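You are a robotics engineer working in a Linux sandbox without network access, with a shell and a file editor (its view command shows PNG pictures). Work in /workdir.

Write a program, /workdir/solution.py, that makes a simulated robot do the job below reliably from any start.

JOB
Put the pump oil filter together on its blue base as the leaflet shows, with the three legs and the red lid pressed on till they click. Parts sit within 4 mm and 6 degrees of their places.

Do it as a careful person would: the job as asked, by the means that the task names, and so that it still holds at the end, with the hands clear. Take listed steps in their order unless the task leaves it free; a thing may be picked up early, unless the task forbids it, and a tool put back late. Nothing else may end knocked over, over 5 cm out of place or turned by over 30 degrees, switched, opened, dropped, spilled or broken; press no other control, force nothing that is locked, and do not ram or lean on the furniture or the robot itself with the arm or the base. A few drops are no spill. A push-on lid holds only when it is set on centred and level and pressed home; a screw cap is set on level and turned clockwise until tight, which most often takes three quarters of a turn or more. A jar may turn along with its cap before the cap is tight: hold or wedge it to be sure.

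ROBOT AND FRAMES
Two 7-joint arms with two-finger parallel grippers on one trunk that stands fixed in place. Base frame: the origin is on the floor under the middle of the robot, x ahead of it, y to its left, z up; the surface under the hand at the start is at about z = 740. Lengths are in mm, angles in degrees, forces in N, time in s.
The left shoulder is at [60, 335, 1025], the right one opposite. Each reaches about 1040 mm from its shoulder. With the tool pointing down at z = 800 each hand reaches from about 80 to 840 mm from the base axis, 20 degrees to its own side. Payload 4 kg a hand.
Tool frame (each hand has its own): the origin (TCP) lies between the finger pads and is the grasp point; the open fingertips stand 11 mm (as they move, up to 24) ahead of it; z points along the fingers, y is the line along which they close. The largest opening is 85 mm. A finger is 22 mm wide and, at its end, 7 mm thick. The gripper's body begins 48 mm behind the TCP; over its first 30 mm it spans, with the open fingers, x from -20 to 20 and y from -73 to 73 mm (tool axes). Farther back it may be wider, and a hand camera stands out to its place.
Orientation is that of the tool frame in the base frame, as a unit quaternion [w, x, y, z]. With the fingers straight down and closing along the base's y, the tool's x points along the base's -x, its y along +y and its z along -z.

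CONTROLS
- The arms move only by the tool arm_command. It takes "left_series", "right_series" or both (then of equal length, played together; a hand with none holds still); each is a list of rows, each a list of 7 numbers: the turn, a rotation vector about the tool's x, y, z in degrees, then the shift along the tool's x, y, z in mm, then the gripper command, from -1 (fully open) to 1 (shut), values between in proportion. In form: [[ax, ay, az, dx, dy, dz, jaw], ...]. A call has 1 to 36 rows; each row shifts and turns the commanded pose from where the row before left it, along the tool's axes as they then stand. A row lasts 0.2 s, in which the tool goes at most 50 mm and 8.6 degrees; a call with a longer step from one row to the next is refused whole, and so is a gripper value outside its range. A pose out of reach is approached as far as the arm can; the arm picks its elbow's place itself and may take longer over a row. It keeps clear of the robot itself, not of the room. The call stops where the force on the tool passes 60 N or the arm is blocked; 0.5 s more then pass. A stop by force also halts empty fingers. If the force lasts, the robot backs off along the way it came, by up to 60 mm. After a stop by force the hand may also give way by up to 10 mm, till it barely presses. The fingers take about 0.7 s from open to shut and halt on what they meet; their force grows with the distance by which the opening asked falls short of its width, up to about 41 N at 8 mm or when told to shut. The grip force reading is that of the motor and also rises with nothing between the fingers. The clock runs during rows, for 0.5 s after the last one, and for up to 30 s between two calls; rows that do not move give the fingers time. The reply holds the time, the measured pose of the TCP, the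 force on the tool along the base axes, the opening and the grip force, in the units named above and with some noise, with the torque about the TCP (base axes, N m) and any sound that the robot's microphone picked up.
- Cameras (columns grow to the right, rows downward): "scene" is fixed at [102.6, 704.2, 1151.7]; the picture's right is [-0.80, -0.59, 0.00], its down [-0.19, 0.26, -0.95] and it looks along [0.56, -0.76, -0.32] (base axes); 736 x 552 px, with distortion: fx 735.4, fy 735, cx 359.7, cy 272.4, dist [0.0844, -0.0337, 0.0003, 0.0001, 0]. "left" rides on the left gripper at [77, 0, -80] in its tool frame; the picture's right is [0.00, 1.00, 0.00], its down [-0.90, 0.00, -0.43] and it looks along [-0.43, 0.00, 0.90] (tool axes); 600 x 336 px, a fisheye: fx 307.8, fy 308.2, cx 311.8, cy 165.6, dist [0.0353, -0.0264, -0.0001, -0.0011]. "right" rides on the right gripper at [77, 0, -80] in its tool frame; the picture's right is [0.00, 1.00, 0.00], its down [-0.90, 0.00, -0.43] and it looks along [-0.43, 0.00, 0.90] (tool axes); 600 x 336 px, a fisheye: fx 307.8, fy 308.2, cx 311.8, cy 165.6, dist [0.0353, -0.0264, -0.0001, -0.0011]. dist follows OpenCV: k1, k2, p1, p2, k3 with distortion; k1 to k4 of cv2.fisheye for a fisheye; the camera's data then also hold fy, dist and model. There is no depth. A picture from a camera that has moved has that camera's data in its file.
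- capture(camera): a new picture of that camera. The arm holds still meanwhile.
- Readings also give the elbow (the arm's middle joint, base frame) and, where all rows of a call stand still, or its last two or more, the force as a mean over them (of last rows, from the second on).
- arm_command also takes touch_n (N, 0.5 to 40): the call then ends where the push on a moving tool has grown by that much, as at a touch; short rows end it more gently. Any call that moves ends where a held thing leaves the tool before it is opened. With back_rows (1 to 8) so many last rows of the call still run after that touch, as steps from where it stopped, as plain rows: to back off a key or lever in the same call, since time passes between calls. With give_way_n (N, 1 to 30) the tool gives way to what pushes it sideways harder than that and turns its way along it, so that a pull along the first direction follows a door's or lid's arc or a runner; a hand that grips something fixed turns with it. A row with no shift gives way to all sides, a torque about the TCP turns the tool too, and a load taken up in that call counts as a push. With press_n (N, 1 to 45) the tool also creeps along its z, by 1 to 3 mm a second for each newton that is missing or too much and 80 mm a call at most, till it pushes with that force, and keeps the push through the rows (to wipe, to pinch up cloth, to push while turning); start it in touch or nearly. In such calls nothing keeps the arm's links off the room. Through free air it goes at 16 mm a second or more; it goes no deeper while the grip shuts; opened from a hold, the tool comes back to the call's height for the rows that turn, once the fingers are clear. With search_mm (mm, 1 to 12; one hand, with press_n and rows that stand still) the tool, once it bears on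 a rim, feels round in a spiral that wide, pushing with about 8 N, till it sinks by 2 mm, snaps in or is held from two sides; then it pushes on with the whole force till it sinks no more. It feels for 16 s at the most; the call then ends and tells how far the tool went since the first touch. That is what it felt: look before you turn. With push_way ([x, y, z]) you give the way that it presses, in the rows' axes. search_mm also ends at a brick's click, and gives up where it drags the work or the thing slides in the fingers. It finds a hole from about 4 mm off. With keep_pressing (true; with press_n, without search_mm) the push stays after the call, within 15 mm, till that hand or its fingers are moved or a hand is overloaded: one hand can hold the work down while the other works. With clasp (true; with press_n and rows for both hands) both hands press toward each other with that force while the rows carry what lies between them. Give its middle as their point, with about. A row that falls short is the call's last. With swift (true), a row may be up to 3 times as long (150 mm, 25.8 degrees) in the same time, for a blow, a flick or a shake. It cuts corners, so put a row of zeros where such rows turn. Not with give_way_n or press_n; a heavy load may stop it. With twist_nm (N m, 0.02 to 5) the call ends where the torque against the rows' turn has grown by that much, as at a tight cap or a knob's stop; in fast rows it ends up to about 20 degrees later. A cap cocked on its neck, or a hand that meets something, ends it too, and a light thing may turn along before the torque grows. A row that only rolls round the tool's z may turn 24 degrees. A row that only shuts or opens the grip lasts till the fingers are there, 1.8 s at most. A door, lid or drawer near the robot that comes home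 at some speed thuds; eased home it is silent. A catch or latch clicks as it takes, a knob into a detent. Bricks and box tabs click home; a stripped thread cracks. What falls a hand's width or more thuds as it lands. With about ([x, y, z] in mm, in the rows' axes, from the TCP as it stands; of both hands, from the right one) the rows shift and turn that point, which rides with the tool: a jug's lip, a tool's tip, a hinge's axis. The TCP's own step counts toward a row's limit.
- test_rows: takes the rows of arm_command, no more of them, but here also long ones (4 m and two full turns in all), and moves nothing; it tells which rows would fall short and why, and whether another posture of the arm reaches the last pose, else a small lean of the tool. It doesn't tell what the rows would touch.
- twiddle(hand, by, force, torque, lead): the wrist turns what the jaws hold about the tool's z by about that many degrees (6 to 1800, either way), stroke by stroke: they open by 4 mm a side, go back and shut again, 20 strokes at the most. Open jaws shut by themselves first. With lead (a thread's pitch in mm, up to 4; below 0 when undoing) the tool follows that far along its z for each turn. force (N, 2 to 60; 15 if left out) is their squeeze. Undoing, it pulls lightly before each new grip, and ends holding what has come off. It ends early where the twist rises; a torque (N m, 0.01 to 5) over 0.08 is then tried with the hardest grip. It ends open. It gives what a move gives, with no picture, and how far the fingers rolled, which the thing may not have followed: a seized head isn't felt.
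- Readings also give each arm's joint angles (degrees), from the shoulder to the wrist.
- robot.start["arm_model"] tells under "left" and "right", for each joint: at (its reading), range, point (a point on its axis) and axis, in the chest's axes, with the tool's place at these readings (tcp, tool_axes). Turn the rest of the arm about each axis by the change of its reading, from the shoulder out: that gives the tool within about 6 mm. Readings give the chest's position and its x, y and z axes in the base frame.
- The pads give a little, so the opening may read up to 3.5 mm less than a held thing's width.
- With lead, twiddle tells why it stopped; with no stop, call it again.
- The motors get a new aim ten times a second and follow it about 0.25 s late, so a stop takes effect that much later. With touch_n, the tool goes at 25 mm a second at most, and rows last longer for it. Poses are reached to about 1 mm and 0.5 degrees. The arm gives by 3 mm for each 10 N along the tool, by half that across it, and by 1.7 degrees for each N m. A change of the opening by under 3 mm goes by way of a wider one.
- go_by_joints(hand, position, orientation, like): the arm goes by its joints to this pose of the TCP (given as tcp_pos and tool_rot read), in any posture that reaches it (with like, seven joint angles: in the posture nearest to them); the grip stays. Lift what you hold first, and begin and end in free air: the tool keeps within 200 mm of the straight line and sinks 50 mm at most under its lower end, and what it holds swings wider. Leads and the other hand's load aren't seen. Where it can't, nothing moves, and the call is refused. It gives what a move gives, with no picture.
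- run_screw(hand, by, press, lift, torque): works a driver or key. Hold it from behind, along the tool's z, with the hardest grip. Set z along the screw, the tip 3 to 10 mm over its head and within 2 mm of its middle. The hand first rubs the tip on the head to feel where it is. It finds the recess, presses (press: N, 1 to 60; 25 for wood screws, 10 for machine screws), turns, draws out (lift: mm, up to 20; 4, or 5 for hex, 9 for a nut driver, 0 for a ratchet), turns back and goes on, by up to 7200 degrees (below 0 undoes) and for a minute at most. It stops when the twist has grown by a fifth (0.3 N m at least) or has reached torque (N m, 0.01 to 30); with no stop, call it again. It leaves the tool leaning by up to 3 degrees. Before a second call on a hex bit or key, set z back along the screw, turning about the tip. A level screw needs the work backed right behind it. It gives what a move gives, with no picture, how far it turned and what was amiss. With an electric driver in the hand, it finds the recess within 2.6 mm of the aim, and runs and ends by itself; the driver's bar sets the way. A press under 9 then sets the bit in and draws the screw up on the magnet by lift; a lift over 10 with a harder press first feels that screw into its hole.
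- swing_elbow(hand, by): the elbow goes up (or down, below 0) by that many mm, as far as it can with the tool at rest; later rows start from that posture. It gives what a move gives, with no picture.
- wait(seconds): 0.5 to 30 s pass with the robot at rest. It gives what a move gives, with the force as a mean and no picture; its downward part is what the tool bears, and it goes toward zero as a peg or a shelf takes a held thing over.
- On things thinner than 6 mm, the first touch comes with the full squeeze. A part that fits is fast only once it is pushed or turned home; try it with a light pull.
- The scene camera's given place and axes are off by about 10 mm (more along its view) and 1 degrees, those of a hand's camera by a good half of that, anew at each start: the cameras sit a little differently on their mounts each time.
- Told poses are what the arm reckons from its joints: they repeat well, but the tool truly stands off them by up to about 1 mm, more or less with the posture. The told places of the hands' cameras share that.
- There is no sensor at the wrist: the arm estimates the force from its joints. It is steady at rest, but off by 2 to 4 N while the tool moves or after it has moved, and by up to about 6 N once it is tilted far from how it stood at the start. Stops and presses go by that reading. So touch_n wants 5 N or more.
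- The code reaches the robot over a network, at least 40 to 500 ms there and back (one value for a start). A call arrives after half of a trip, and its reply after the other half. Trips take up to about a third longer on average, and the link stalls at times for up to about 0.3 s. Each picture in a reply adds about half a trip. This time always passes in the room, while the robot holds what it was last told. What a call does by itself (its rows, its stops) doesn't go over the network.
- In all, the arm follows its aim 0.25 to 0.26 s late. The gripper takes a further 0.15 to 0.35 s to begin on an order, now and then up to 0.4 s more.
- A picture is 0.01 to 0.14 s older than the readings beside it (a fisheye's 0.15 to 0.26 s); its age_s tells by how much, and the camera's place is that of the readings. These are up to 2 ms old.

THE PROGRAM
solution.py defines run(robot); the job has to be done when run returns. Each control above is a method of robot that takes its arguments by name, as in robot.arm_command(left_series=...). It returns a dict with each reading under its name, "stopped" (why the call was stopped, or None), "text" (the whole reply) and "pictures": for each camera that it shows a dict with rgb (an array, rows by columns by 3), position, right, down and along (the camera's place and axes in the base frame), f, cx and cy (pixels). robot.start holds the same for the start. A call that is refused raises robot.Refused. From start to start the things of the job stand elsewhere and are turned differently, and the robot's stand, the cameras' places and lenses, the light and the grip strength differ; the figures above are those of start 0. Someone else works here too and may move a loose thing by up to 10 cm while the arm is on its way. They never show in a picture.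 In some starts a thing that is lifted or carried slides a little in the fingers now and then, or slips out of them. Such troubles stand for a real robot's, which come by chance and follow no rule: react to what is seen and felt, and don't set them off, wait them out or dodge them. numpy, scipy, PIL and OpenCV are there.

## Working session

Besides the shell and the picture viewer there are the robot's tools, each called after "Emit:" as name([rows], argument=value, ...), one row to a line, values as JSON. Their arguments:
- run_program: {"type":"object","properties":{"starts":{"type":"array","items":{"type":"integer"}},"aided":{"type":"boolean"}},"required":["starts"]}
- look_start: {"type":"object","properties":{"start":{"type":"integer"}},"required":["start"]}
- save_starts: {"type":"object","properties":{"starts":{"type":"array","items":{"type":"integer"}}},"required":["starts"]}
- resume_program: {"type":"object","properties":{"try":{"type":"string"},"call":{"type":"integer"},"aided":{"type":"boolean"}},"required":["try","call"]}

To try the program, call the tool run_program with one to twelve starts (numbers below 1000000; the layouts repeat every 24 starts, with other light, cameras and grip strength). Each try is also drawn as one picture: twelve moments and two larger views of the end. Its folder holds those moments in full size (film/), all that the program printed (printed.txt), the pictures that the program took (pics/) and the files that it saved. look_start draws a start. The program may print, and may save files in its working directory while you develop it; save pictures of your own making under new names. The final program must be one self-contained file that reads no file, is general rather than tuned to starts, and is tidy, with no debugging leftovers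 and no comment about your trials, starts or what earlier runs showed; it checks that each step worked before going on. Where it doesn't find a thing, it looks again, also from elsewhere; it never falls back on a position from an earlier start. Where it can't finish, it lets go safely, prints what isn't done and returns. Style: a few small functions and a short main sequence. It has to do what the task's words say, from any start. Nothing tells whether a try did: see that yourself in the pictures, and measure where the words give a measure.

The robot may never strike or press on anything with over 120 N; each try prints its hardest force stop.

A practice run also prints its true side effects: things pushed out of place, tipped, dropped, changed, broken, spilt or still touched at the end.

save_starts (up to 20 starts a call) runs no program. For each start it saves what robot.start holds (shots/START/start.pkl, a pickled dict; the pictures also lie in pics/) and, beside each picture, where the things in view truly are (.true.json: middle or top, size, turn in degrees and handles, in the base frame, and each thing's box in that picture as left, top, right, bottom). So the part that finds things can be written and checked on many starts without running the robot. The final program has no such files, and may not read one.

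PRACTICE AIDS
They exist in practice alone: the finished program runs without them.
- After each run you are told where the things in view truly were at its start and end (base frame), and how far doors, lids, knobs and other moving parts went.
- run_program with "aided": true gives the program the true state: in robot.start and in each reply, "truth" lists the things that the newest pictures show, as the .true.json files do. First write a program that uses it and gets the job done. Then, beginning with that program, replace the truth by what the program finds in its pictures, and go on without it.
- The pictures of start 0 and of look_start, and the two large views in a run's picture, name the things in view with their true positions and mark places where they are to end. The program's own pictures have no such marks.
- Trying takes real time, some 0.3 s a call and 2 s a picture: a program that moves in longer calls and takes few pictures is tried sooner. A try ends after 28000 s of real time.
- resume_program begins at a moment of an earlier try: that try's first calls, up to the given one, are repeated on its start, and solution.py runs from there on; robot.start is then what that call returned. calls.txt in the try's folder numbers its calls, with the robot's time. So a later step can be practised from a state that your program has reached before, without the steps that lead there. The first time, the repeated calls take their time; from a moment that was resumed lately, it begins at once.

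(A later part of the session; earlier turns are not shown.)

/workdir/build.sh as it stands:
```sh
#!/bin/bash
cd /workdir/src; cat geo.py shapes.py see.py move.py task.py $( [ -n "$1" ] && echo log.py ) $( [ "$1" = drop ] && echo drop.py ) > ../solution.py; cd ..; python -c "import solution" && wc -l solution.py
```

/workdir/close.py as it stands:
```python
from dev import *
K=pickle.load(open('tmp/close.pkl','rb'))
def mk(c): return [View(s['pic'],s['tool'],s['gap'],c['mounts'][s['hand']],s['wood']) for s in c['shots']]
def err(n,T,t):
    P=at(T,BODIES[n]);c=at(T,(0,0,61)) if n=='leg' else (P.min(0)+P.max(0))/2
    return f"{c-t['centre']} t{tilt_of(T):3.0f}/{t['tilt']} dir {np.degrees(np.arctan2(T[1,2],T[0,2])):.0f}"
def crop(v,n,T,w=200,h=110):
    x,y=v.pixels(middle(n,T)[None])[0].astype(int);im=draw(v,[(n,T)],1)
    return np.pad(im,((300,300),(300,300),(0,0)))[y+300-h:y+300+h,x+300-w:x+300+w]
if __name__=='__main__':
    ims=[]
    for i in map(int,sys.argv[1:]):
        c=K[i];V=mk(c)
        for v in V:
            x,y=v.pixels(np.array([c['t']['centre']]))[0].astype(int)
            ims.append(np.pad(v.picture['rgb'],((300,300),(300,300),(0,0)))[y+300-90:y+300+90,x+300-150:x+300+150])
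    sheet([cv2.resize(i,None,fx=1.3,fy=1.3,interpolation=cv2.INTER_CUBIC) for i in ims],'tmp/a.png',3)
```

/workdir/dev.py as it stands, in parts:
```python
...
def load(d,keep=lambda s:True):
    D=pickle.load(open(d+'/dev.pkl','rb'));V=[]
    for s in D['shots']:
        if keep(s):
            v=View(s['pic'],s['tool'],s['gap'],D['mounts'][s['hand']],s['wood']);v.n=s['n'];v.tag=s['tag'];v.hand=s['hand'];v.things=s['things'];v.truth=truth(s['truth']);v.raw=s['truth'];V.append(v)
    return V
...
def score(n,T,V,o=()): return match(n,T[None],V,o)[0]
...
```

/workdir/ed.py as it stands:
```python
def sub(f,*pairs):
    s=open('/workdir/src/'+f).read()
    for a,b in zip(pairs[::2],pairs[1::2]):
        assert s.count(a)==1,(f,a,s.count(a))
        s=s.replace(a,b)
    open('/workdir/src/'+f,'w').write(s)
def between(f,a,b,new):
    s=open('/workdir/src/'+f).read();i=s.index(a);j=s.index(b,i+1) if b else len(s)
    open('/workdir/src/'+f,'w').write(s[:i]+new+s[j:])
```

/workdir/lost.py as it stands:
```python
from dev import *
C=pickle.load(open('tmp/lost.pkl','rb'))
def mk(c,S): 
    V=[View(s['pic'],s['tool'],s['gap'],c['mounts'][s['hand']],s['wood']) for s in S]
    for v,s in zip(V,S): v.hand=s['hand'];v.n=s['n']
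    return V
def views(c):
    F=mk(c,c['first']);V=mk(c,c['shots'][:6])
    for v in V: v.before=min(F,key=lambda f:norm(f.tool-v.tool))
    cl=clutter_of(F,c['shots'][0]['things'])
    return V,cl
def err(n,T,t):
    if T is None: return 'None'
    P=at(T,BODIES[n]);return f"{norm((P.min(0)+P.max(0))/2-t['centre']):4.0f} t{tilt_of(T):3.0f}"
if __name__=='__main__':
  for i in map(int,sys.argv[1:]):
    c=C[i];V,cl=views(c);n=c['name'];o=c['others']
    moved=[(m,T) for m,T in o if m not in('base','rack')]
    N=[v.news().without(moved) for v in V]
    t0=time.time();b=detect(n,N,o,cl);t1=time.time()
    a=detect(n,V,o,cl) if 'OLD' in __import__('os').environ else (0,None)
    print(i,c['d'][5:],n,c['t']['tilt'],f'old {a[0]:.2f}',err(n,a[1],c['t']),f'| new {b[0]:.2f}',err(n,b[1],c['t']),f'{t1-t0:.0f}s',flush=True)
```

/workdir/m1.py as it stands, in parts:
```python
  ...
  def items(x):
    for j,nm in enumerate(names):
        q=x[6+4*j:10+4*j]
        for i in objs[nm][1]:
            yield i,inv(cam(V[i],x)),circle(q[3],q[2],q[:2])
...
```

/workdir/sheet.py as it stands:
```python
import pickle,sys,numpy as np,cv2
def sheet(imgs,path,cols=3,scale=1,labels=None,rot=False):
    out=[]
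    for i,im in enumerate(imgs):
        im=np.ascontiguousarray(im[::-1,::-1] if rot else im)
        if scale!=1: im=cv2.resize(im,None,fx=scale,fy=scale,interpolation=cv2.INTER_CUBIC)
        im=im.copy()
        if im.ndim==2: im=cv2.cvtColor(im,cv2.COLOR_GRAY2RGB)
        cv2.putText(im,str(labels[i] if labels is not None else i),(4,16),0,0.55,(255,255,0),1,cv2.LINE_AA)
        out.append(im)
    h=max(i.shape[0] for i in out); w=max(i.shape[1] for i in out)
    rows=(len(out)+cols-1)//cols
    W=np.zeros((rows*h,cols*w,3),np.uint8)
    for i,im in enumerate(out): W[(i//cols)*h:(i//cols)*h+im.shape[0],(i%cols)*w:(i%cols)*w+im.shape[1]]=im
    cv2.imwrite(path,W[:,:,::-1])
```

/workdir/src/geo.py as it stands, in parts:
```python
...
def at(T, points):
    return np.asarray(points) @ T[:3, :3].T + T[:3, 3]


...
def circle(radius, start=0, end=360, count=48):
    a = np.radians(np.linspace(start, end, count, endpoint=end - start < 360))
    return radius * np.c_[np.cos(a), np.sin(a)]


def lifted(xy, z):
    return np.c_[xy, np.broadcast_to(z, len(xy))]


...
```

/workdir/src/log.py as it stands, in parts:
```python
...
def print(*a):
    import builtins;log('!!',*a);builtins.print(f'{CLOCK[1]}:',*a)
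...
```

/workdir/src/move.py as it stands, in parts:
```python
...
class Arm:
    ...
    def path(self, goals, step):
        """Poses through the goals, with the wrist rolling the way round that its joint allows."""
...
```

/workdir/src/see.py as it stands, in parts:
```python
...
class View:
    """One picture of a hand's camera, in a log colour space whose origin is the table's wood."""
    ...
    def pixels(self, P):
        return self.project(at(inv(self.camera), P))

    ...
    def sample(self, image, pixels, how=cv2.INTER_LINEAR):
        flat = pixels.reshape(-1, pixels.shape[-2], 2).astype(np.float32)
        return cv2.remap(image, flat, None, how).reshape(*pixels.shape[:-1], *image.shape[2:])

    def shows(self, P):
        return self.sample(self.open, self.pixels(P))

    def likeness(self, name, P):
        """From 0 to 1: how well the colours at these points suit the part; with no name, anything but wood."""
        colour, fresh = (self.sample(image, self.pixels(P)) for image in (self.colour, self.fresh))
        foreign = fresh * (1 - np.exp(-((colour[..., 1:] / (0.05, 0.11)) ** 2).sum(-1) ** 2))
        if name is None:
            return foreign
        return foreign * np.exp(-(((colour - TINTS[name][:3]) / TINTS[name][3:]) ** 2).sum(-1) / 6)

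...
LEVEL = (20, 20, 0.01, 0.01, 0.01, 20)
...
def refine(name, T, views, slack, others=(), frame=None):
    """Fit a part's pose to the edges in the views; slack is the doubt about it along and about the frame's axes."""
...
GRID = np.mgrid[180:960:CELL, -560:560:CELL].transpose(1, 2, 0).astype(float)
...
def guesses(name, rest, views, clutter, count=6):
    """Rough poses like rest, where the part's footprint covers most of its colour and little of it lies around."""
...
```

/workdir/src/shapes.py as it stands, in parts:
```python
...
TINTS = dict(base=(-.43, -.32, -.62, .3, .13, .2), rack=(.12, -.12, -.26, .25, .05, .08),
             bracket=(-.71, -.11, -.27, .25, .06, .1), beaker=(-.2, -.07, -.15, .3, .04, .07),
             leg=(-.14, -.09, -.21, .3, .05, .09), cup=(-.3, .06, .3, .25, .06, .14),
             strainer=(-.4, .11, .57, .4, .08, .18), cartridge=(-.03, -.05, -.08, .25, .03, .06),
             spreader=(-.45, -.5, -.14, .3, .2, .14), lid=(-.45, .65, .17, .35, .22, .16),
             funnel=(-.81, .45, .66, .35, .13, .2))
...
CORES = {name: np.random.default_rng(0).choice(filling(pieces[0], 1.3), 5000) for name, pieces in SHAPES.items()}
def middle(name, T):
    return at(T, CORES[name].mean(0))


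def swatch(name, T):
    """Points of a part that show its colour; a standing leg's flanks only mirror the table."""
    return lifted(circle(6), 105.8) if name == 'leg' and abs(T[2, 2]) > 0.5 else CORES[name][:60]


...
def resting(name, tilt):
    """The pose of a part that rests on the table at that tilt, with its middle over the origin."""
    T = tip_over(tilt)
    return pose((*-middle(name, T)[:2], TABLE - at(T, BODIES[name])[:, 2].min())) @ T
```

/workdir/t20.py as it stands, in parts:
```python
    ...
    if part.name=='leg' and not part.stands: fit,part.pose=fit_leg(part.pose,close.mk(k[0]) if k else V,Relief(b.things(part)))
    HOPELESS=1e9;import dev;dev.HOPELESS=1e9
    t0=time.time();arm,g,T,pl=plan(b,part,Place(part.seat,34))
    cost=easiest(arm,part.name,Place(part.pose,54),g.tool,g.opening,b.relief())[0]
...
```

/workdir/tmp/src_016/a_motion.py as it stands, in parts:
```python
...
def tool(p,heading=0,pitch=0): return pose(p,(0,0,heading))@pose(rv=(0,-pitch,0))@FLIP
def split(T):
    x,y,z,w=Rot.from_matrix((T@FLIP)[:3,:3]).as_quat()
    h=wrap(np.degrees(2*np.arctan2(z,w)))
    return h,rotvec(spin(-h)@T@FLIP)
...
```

```bash
cd /workdir && cat > t30.py <<'E'
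from dev import *
import os
seen=set();out=[]
for d in sorted(glob.glob('runs/*_start*'),reverse=True):
    st=d.split('start')[1]
    if st in seen or not os.path.exists(d+'/dev.pkl') or int(d[5:8])<13: continue
    try:
        V=load(d,lambda s:s['n']<=34 and 'overview' in s['tag'])
    except Exception as e: print(d,e);continue
    if len(V)<6: continue
    V=V[:6]
    tr={}
    for v in V:
        for n,T,t in v.truth:
            tr.setdefault((n,*np.round(T[:2,3]/20)) if n=='leg' else n,(n,T))
    if 'cartridge' not in tr: continue
    seen.add(st)
    T=tr['cartridge'][1];top=[];core=[];fl=[]
    for v in V:
        P=at(T,CORES['cartridge'][:60])
        if v.shows(P).mean()>.9:
            core.append(v.sample(v.colour,v.pixels(P)[None])[0])
            top.append(v.sample(v.colour,v.pixels(at(T,lifted(circle(14),52)))[None])[0])
    if not top: continue
    lk=np.mean([v.likeness('cartridge',at(T,CORES['cartridge'][:60])).mean() for v in V if v.shows(at(T,CORES['cartridge'][:60])).mean()>.9])
    print(d[5:],len(top),'top',np.median(np.vstack(top),0),'core',np.median(np.vstack(core),0),f'like {lk:.2f}','wood',V[0].wood,flush=True)
    out.append(dict(d=d,shots=[(v.picture,v.tool,v.gap,v.mount,v.wood,v.hand) for v in V],truth=list(tr.values()),things=None))
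pickle.dump(out,open('tmp/first.pkl','wb'))
E
OMP_NUM_THREADS=1 python t30.py
```

```text
023_start109 2 top [ 0.23 -0.09 -0.17] core [ 0.08 -0.07 -0.12] like 0.31 wood [5.2  0.12 0.29]
023_start106 4 top [ 0.16 -0.08 -0.15] core [ 0.09 -0.08 -0.14] like 0.49 wood [5.21 0.16 0.34]
023_start101 5 top [ 0.19 -0.11 -0.21] core [ 0.04 -0.07 -0.13] like 0.28 wood [5.32 0.12 0.29]
023_start100 4 top [ 0.23 -0.09 -0.15] core [ 0.11 -0.07 -0.12] like 0.35 wood [5.1  0.11 0.28]
021_start61 2 top [ 0.23 -0.08 -0.15] core [ 0.1  -0.07 -0.14] like 0.41 wood [4.97 0.15 0.3 ]
021_start60 6 top [ 0.2  -0.09 -0.15] core [ 0.02 -0.07 -0.13] like 0.41 wood [5.18 0.22 0.41]
021_start59 4 top [ 0.29 -0.08 -0.15] core [ 0.17 -0.07 -0.13] like 0.45 wood [4.99 0.13 0.27]
021_start58 4 top [ 0.22 -0.08 -0.14] core [ 0.14 -0.07 -0.14] like 0.42 wood [5.08 0.14 0.31]
021_start57 3 top [ 0.2  -0.11 -0.18] core [ 0.05 -0.08 -0.14] like 0.32 wood [5.21 0.13 0.31]
021_start56 5 top [ 0.24 -0.08 -0.15] core [ 0.12 -0.07 -0.13] like 0.41 wood [5.32 0.11 0.25]
021_start55 2 top [ 0.28 -0.08 -0.14] core [ 0.12 -0.07 -0.13] like 0.38 wood [5.07 0.1  0.25]
021_start54 2 top [ 0.18 -0.08 -0.14] core [ 0.06 -0.07 -0.13] like 0.41 wood [4.98 0.14 0.3 ]
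021_start53 6 top [ 0.26 -0.08 -0.15] core [-0.   -0.07 -0.13] like 0.36 wood [5.21 0.14 0.33]
021_start52 4 top [ 0.25 -0.08 -0.14] core [ 0.11 -0.07 -0.13] like 0.39 wood [5.13 0.14 0.3 ]
021_start51 3 top [ 0.3  -0.09 -0.16] core [ 0.13 -0.08 -0.13] like 0.29 wood [5.21 0.17 0.33]
021_start50 4 top [ 0.26 -0.08 -0.15] core [ 0.14 -0.08 -0.14] like 0.38 wood [5.01 0.18 0.37]
020_start49 6 top [ 0.25 -0.08 -0.14] core [ 0.03 -0.07 -0.12] like 0.43 wood [5.16 0.13 0.28]
020_start48 5 top [ 0.27 -0.08 -0.14] core [ 0.16 -0.07 -0.13] like 0.42 wood [5.04 0.12 0.29]
020_start47 2 top [ 0.22 -0.1  -0.18] core [ 0.21 -0.1  -0.16] like 0.35 wood [5.22 0.15 0.34]
020_start46 3 top [ 0.19 -0.08 -0.15] core [ 0.03 -0.06 -0.11] like 0.39 wood [5.1  0.13 0.37]
020_start45 4 top [ 0.21 -0.08 -0.14] core [ 0.14 -0.07 -0.13] like 0.39 wood [5.19 0.16 0.31]
020_start44 4 top [ 0.19 -0.1  -0.16] core [ 0.13 -0.08 -0.14] like 0.37 wood [5.29 0.15 0.33]
020_start43 5 top [ 0.2  -0.09 -0.16] core [ 0.06 -0.08 -0.13] like 0.35 wood [5.27 0.13 0.31]
020_start42 4 top [ 0.26 -0.13 -0.18] core [ 0.14 -0.09 -0.14] like 0.26 wood [5.25 0.18 0.36]
018_start41 2 top [ 0.15 -0.08 -0.15] core [ 0.11 -0.08 -0.14] like 0.47 wood [5.12 0.14 0.31]
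018_start40 2 top [ 0.19 -0.08 -0.14] core [-0.06 -0.04 -0.07] like 0.37 wood [5.21 0.14 0.31]
018_start38 2 top [ 0.24 -0.09 -0.16] core [ 0.08 -0.06 -0.1 ] like 0.32 wood [5.18 0.12 0.24]
018_start36 5 top [ 0.2  -0.08 -0.15] core [-0.   -0.07 -0.13] like 0.41 wood [5.09 0.21 0.39]
018_start34 4 top [ 0.23 -0.08 -0.15] core [ 0.11 -0.07 -0.13] like 0.41 wood [5.13 0.05 0.21]
018_start32 6 top [ 0.22 -0.08 -0.14] core [ 0.1  -0.07 -0.12] like 0.41 wood [5.17 0.15 0.29]
018_start31 2 top [ 0.18 -0.08 -0.15] core [ 0.04 -0.07 -0.13] like 0.47 wood [5.13 0.13 0.26]
018_start30 2 top [ 0.18 -0.08 -0.15] core [ 0.11 -0.07 -0.14] like 0.45 wood [5.04 0.14 0.31]
017_start39 5 top [ 0.29 -0.08 -0.15] core [ 0.14 -0.07 -0.14] like 0.40 wood [5.07 0.15 0.34]
017_start37 2 top [ 0.22 -0.08 -0.15] core [ 0.11 -0.07 -0.13] like 0.45 wood [5.05 0.16 0.36]
017_start35 4 top [ 0.24 -0.08 -0.14] core [ 0.07 -0.07 -0.13] like 0.53 wood [5.04 0.09 0.25]
017_start33 2 top [ 0.18 -0.1  -0.16] core [ 0.15 -0.09 -0.15] like 0.45 wood [5.14 0.17 0.35]
017_start29 5 top [ 0.17 -0.12 -0.22] core [-0.02 -0.06 -0.12] like 0.27 wood [5.14 0.16 0.31]
017_start28 3 top [ 0.19 -0.09 -0.15] core [ 0.15 -0.08 -0.14] like 0.51 wood [5.27 0.13 0.33]
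016_start9 2 top [ 0.29 -0.08 -0.15] core [ 0.25 -0.08 -0.15] like 0.51 wood [5.06 0.17 0.33]
016_start8 5 top [ 0.24 -0.08 -0.15] core [ 0.11 -0.07 -0.14] like 0.40 wood [5.03 0.15 0.33]
016_start7 3 top [ 0.18 -0.08 -0.14] core [ 0.01 -0.07 -0.12] like 0.45 wood [5.29 0.09 0.24]
016_start6 2 top [ 0.2  -0.08 -0.15] core [ 0.1  -0.07 -0.13] like 0.38 wood [5.18 0.2  0.39]
016_start5 5 top [ 0.24 -0.08 -0.15] core [ 0.02 -0.07 -0.14] like 0.42 wood [5.13 0.16 0.33]
016_start4 4 top [ 0.28 -0.08 -0.14] core [ 0.11 -0.07 -0.12] like 0.43 wood [5.16 0.13 0.27]
016_start14 2 top [ 0.24 -0.08 -0.15] core [ 0.11 -0.06 -0.13] like 0.41 wood [5.19 0.12 0.31]
016_start11 4 top [ 0.2  -0.08 -0.14] core [ 0.02 -0.07 -0.13] like 0.52 wood [5.12 0.11 0.29]
015_start3 4 top [ 0.21 -0.08 -0.15] core [ 0.05 -0.06 -0.1 ] like 0.39 wood [5.09 0.11 0.29]
015_start23 2 top [ 0.25 -0.08 -0.14] core [ 0.21 -0.08 -0.14] like 0.51 wood [5.22 0.12 0.26]
015_start22 3 top [ 0.17 -0.08 -0.14] core [ 0.01 -0.06 -0.1 ] like 0.42 wood [5.28 0.15 0.3 ]
015_start21 4 top [ 0.12 -0.08 -0.15] core [-0.02 -0.07 -0.14] like 0.44 wood [5.27 0.15 0.33]
015_start20 4 top [ 0.2  -0.08 -0.15] core [ 0.02 -0.08 -0.14] like 0.45 wood [5.19 0.15 0.32]
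015_start2 4 top [ 0.25 -0.08 -0.14] core [ 0.15 -0.06 -0.11] like 0.37 wood [5.11 0.12 0.28]
015_start19 3 top [ 0.09 -0.09 -0.14] core [ 0.   -0.08 -0.13] like 0.48 wood [5.37 0.15 0.32]
015_start17 3 top [ 0.24 -0.08 -0.15] core [ 0.12 -0.07 -0.13] like 0.35 wood [5.11 0.12 0.31]
015_start12 5 top [ 0.23 -0.08 -0.15] core [-0.04 -0.07 -0.12] like 0.43 wood [5.21 0.13 0.25]
015_start10 4 top [ 0.22 -0.12 -0.19] core [ 0.1  -0.08 -0.14] like 0.24 wood [5.15 0.12 0.31]
015_start1 5 top [ 0.24 -0.08 -0.15] core [ 0.05 -0.07 -0.12] like 0.46 wood [5.19 0.12 0.26]
015_start0 5 top [ 0.26 -0.09 -0.15] core [ 0.13 -0.08 -0.14] like 0.36 wood [5.07 0.18 0.36]
014_start18 5 top [ 0.24 -0.09 -0.16] core [ 0.11 -0.08 -0.14] like 0.40 wood [5.13 0.15 0.31]
014_start16 2 top [ 0.23 -0.08 -0.15] core [-0.07 -0.03 -0.04] like 0.31 wood [4.83 0.16 0.36]
014_start15 5 top [ 0.21 -0.09 -0.16] core [ 0.08 -0.08 -0.14] like 0.48 wood [5.24 0.14 0.35]
014_start13 2 top [ 0.27 -0.08 -0.14] core [ 0.1  -0.07 -0.12] like 0.35 wood [5.13 0.16 0.34]
```

```bash
cd /workdir && cat > t31.py <<'E'
from dev import *
C=pickle.load(open('tmp/first.pkl','rb'))
R={}
for c in C:
    V=[View(*s[:5]) for s in c['shots']]
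    for n,T in c['truth']:
        if n=='leg': pass
        P=at(T,swatch(n,T));vs=[v for v in V if v.shows(P).mean()>.9]
        if not vs: continue
        col=np.median(np.vstack([v.sample(v.colour,v.pixels(P)[None])[0] for v in vs]),0)
        lk=np.mean([v.likeness(n,P).mean() for v in vs])
        rest=resting(n,0)
        if n=='leg': R.setdefault(n,[]).append([*col,lk,0]);continue
        g=guesses(n,rest,V,np.zeros(GRID.shape[:2]),12)
        d=[norm(middle(n,X)[:2]-middle(n,T)[:2]) for X in g]
        rank=next((i for i,x in enumerate(d) if x<12),20)
        R.setdefault(n,[]).append([*col,lk,rank])
for n,r in R.items():
    r=np.array(r);print(f'{n:10s}',len(r),'tint',np.array(TINTS[n]),'\n    med',np.median(r[:,:4],0),'min',r[:,:4].min(0),'max',r[:,:4].max(0),'ranks',np.bincount(r[:,4].astype(int)).tolist())
E
time OMP_NUM_THREADS=1 python t31.py
```

```text
base       61 tint [-0.43 -0.32 -0.62  0.3   0.13  0.2 ] 
    med [-0.39 -0.35 -0.69  0.86] min [-0.56 -0.39 -0.74  0.78] max [-0.19 -0.3  -0.61  0.92] ranks [61]
beaker     62 tint [-0.2  -0.07 -0.15  0.3   0.04  0.07] 
    med [-0.15 -0.06 -0.13  0.66] min [-0.34 -0.09 -0.22  0.45] max [-0.   -0.04 -0.09  0.78] ranks [26, 9, 3, 5, 3, 1, 2, 0, 0, 0, 0, 0, 0, 0, 0, 0, 0, 0, 0, 0, 13]
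bracket    62 tint [-0.71 -0.11 -0.27  0.25  0.06  0.1 ] 
    med [-0.69 -0.11 -0.27  0.8 ] min [-0.87 -0.12 -0.29  0.43] max [-0.55 -0.05 -0.16  0.88] ranks [62]
cup        62 tint [-0.3   0.06  0.3   0.25  0.06  0.14] 
    med [-0.28  0.05  0.22  0.75] min [-0.38  0.03  0.16  0.57] max [-0.14  0.06  0.35  0.91] ranks [62]
strainer   62 tint [-0.4   0.11  0.57  0.4   0.08  0.18] 
    med [-0.29  0.08  0.54  0.74] min [-0.65 -0.1   0.05  0.11] max [0.14 0.12 0.63 0.91] ranks [61, 1]
cartridge  62 tint [-0.03 -0.05 -0.08  0.25  0.03  0.06] 
    med [ 0.1  -0.07 -0.13  0.41] min [-0.07 -0.1  -0.16  0.24] max [ 0.25 -0.03 -0.04  0.53] ranks [11, 18, 9, 3, 2, 1, 0, 0, 0, 1, 0, 0, 0, 0, 0, 0, 0, 0, 0, 0, 17]
spreader   62 tint [-0.45 -0.5  -0.14  0.3   0.2   0.14] 
    med [-0.41 -0.53 -0.14  0.84] min [-0.53 -0.63 -0.18  0.74] max [-0.13 -0.44 -0.12  0.89] ranks [62]
funnel     62 tint [-0.81  0.45  0.66  0.35  0.13  0.2 ] 
    med [-0.71  0.43  0.61  0.72] min [-0.92  0.12  0.09  0.33] max [-0.52  0.47  0.71  0.77] ranks [61, 0, 0, 0, 0, 0, 0, 0, 0, 0, 0, 0, 0, 0, 0, 0, 0, 0, 0, 0, 1]
leg        186 tint [-0.14 -0.09 -0.21  0.3   0.05  0.09] 
    med [ 0.01 -0.1  -0.25  0.81] min [-0.19 -0.12 -0.28  0.7 ] max [ 0.19 -0.07 -0.18  0.95] ranks [186]
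lid        62 tint [-0.45  0.65  0.17  0.35  0.22  0.16] 
    med [-0.52  0.62  0.18  0.75] min [-0.72  0.49  0.08  0.65] max [-0.32  0.73  0.25  0.84] ranks [62]
real	1m54.669s
user	1m49.530s
sys	0m2.204s
```

```bash
cd /workdir && cat > t32.py <<'E'
from dev import *
C=pickle.load(open('tmp/first.pkl','rb'))
VV=[[View(*s[:5]) for s in c['shots']] for c in C]
def test(n,label):
    r=[]
    for c,V in zip(C,VV):
        T=dict(c['truth'])[n]
        g=guesses(n,resting(n,0),V,np.zeros(GRID.shape[:2]),12)
        d=np.array([norm(middle(n,X)[:2]-middle(n,T)[:2]) for X in g])
        P=at(T,swatch(n,T));lk=np.mean([v.likeness(n,P).mean() for v in V if v.shows(P).mean()>.9])
        r.append((d.argmin() if d.min()<30 else 20,d.min(),lk))
    r=np.array(r);print(label,n,'ranks',np.bincount(r[:,0].astype(int)).tolist(),'dist',np.percentile(r[:,1],[50,75,90,100]),'like',np.percentile(r[:,2],[0,50]),flush=True)
test('beaker','old');test('cartridge','old')
old=swatch
TINTS['cartridge']=(.2,-.085,-.155,.25,.04,.07)
test('cartridge','tint')
def swatch(n,T):
    if n=='cartridge' and abs(T[2,2])>.5: return lifted(circle(15),52.2*(T[2,2]>0))
    if n=='beaker' and abs(T[2,2])>.5: return lifted(circle(20),H)
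    return old(n,T)
test('cartridge','top')
for H in (78,60,20): test('beaker',f'top{H}')
E
time OMP_NUM_THREADS=1 python t32.py
```

```text
old beaker ranks [35, 11, 4, 5, 3, 1, 2, 0, 0, 0, 0, 0, 0, 0, 0, 0, 0, 0, 0, 0, 1] dist [ 5.15 10.58 14.15 31.65] like [0.45 0.66]
old cartridge ranks [17, 23, 13, 4, 2, 1, 0, 0, 0, 1, 0, 0, 0, 0, 0, 0, 0, 0, 0, 0, 1] dist [  8.68  12.23  13.94 240.97] like [0.24 0.41]
tint cartridge ranks [43, 10, 4, 3, 1, 0, 0, 1] dist [ 8.33 11.26 13.66 15.08] like [0.45 0.57]
top cartridge ranks [43, 10, 4, 3, 1, 0, 0, 1] dist [ 8.33 11.26 13.66 15.08] like [0.71 0.97]
top78 beaker ranks [35, 11, 4, 5, 3, 1, 2, 0, 0, 0, 0, 0, 0, 0, 0, 0, 0, 0, 0, 0, 1] dist [ 5.15 10.58 14.15 31.65] like [0.48 0.6 ]
top60 beaker ranks [35, 11, 4, 5, 3, 1, 2, 0, 0, 0, 0, 0, 0, 0, 0, 0, 0, 0, 0, 0, 1] dist [ 5.15 10.58 14.15 31.65] like [0.51 0.67]
top20 beaker ranks [35, 11, 4, 5, 3, 1, 2, 0, 0, 0, 0, 0, 0, 0, 0, 0, 0, 0, 0, 0, 1] dist [ 5.15 10.58 14.15 31.65] like [0.52 0.74]
real	0m45.866s
user	0m42.854s
sys	0m2.687s
```

```bash
cd /workdir && python - <<'E'
s=open('t32.py').read()
s=s.replace("test('beaker','old');test('cartridge','old')\n","import dev\n").replace("test('cartridge','tint')\n","").replace("test('cartridge','top')","dev.swatch=swatch\ntest('cartridge','top')").replace("(78,60,20)","(78,65,50,20)")
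open('t32.py','w').write(s)
E
time OMP_NUM_THREADS=1 python t32.py
```

```text
top cartridge ranks [62] dist [1.43 2.28 2.3  4.55] like [0.71 0.97]
top78 beaker ranks [39, 10, 5, 1, 1, 2, 0, 0, 0, 0, 0, 0, 0, 0, 0, 0, 0, 0, 0, 0, 4] dist [ 2.24  3.65  7.62 61.65] like [0.48 0.6 ]
top65 beaker ranks [33, 5, 5, 10, 2, 2, 2, 0, 0, 0, 0, 0, 0, 0, 0, 0, 0, 0, 0, 0, 3] dist [ 3.25  4.62  6.37 39.95] like [0.5  0.66]
top50 beaker ranks [24, 12, 9, 5, 4, 1, 1, 2, 1, 1, 1, 0, 0, 0, 0, 0, 0, 0, 0, 0, 1] dist [ 4.61 12.55 21.27 32.56] like [0.5  0.69]
top20 beaker ranks [46, 5, 5, 4, 2] dist [ 3.93  6.05  8.95 15.64] like [0.52 0.74]
real	0m32.694s
user	0m30.585s
sys	0m2.074s
```

```bash
cd /workdir && sed -i 's/(78,65,50,20)/(4,10,15,25,30)/; s/^test(.cartridge.,.top.)//' t32.py && time OMP_NUM_THREADS=1 python t32.py; sed -n 1,60p t20.py
```

```text
top4 beaker ranks [52, 3, 2, 4, 1] dist [ 4.31  5.68  6.64 13.45] like [0.47 0.73]
top10 beaker ranks [51, 4, 3, 3, 1] dist [2.66 3.65 4.6  5.82] like [0.5  0.72]
top15 beaker ranks [49, 6, 3, 2, 2] dist [ 3.63  5.25  6.59 11.67] like [0.5  0.73]
top25 beaker ranks [42, 8, 3, 7, 1, 1] dist [ 4.49  7.18 10.58 23.61] like [0.54 0.73]
top30 beaker ranks [33, 15, 3, 4, 4, 1, 1, 0, 0, 0, 0, 0, 0, 0, 0, 0, 0, 0, 0, 0, 1] dist [ 4.89 10.41 14.12 31.65] like [0.55 0.72]
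from lost import *
import close
def bench_of(c,T):
    b=Bench(Fake());V,b.clutter=views(c);o=list(c['others'])
    b.base.pose=o.pop(0)[1];b.rack.pose=o.pop(0)[1];part=None
    for p in b.parts:
        m=[i for i,t in enumerate(o) if t[0]==p.name]
        if p.host.pose is not None and m:
            i=min(m,key=lambda i:norm(o[i][1][:3,3]-p.seat[:3,3]))
            if norm(o[i][1][:3,3]-p.seat[:3,3])<6: p.pose=o.pop(i)[1];p.seated=True;continue
        if part is None and p.name==c['name']: part=p;p.pose=T
        elif m: p.pose=o.pop(m[0])[1]
    return b,part,V
if __name__=='__main__':
  for i in map(int,sys.argv[1:]):
    c=C[i];b,part,V=bench_of(c,None)
    fit,part.pose=b.search(part,V);part.tries=1
    k=[k for k in close.K if k['d']==c['d'] and norm(np.subtract(k['t']['centre'],c['t']['centre']))<3]
    if part.name=='leg' and not part.stands: fit,part.pose=fit_leg(part.pose,close.mk(k[0]) if k else V,Relief(b.things(part)))
    HOPELESS=1e9;import dev;dev.HOPELESS=1e9
    t0=time.time();arm,g,T,pl=plan(b,part,Place(part.seat,34))
    cost=easiest(arm,part.name,Place(part.pose,54),g.tool,g.opening,b.relief())[0]
    print(i,c['name'],len(k),f'{fit:.2f}',err(c['name'],part.pose,c['t']),arm.side,g.tool[:3,3],g.opening,f'pick cost {cost:.0f} lean {180-tilt_of(T@g.tool):.0f}','to',pl.pose[:3,3],f'{time.time()-t0:.0f}s',b.in_the_way(part) and b.in_the_way(part).name,flush=True)
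real	0m32.487s
user	0m29.732s
sys	0m2.676s
```

```bash
cd /workdir && cat > e.py <<'E'
from ed import *
sub('shapes.py',
"cartridge=(-.03, -.05, -.08, .25, .03, .06)","cartridge=(.18, -.08, -.15, .25, .04, .07)",
'''    """Points of a part that show its colour; a standing leg's flanks only mirror the table."""
    return lifted(circle(6), 105.8) if name == 'leg' and abs(T[2, 2]) > 0.5 else CORES[name][:60]
''','''    """Points of a part that show its colour; the flanks of pale parts take on that of the table."""
    level = dict(leg=(6, 105.8), cartridge=(15, 52.2), beaker=(20, 10))
    return lifted(circle(level[name][0]), level[name][1]) if name in level and T[2, 2] > 0.5 else CORES[name][:60]
''')
E
python e.py && cat > t33.py <<'E'
from dev import *
import dev
new=dev.swatch;NT=TINTS['cartridge']
def old(name,T): return lifted(circle(6), 105.8) if name == 'leg' and abs(T[2, 2]) > 0.5 else CORES[name][:60]
R={}
for d in sorted(glob.glob('runs/021_start*'))[:8]+glob.glob('runs/023_start1*'):
    V=load(d,lambda s:s['n']>34 and 'overview' not in s['tag'])
    for v in V:
        for n,T,tilt in v.truth:
            if n in('beaker','cartridge') and tilt<3 and norm(v.tool[:2,3]-T[:2,3])<100:
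                o=[(m,X) for m,X,t in v.truth if m!=n and t<3 and m!='leg']
                kind='seated' if abs(T[2,3]-dict(beaker=751,cartridge=857)[n])<2 else 'table' if T[2,3]<742 else 'held'
                if n=='beaker' and kind=='seated' and any(m=='bracket' and X[2,3]>800 for m,X in o): continue
                if n=='cartridge' and kind=='seated' and any(m=='spreader' and X[2,3]>800 for m,X in o): continue
                T=refine(n,T,[v],LEVEL,o)
                dev.swatch=old;TINTS['cartridge']=(-.03, -.05, -.08, .25, .03, .06);a=score(n,T,[v],o)
                dev.swatch=new;TINTS['cartridge']=NT;b=score(n,T,[v],o)
                R.setdefault((n,kind,v.tag[-2]),[]).append((a,b))
for k,r in sorted(R.items()):
    r=np.array(r);print(k,len(r),'old',np.percentile(r[:,0],[0,50]),'new',np.percentile(r[:,1],[0,50]),'worst change',(r[:,1]-r[:,0]).min().round(2))
E
time OMP_NUM_THREADS=1 python t33.py
```

```text
('beaker', 'held', 'bring') 14 old [0.52 0.58] new [0.52 0.58] worst change -0.05
('beaker', 'seated', 'bring') 42 old [0.08 0.87] new [0.08 0.84] worst change -0.09
('beaker', 'seated', 'inspect') 29 old [0.86 0.89] new [0.74 0.89] worst change -0.18
('beaker', 'seated', 'shift') 48 old [0.74 0.9 ] new [0.74 0.87] worst change -0.14
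('beaker', 'table', 'shift') 24 old [0.43 0.88] new [0.43 0.76] worst change -0.37
('cartridge', 'held', 'bring') 11 old [0.33 0.67] new [0.33 0.63] worst change -0.14
('cartridge', 'seated', 'inspect') 11 old [0.71 0.75] new [0.71 0.75] worst change 0.0
('cartridge', 'seated', 'shift') 11 old [0.67 0.74] new [0.67 0.74] worst change 0.0
('cartridge', 'table', 'bring') 2 old [0.02 0.32] new [0.02 0.36] worst change 0.0
('cartridge', 'table', 'inspect') 7 old [0.63 0.77] new [0.75 0.78] worst change 0.0
('cartridge', 'table', 'shift') 31 old [0.32 0.74] new [0.35 0.74] worst change -0.09
real	0m17.145s
user	0m15.746s
sys	0m1.287s
```

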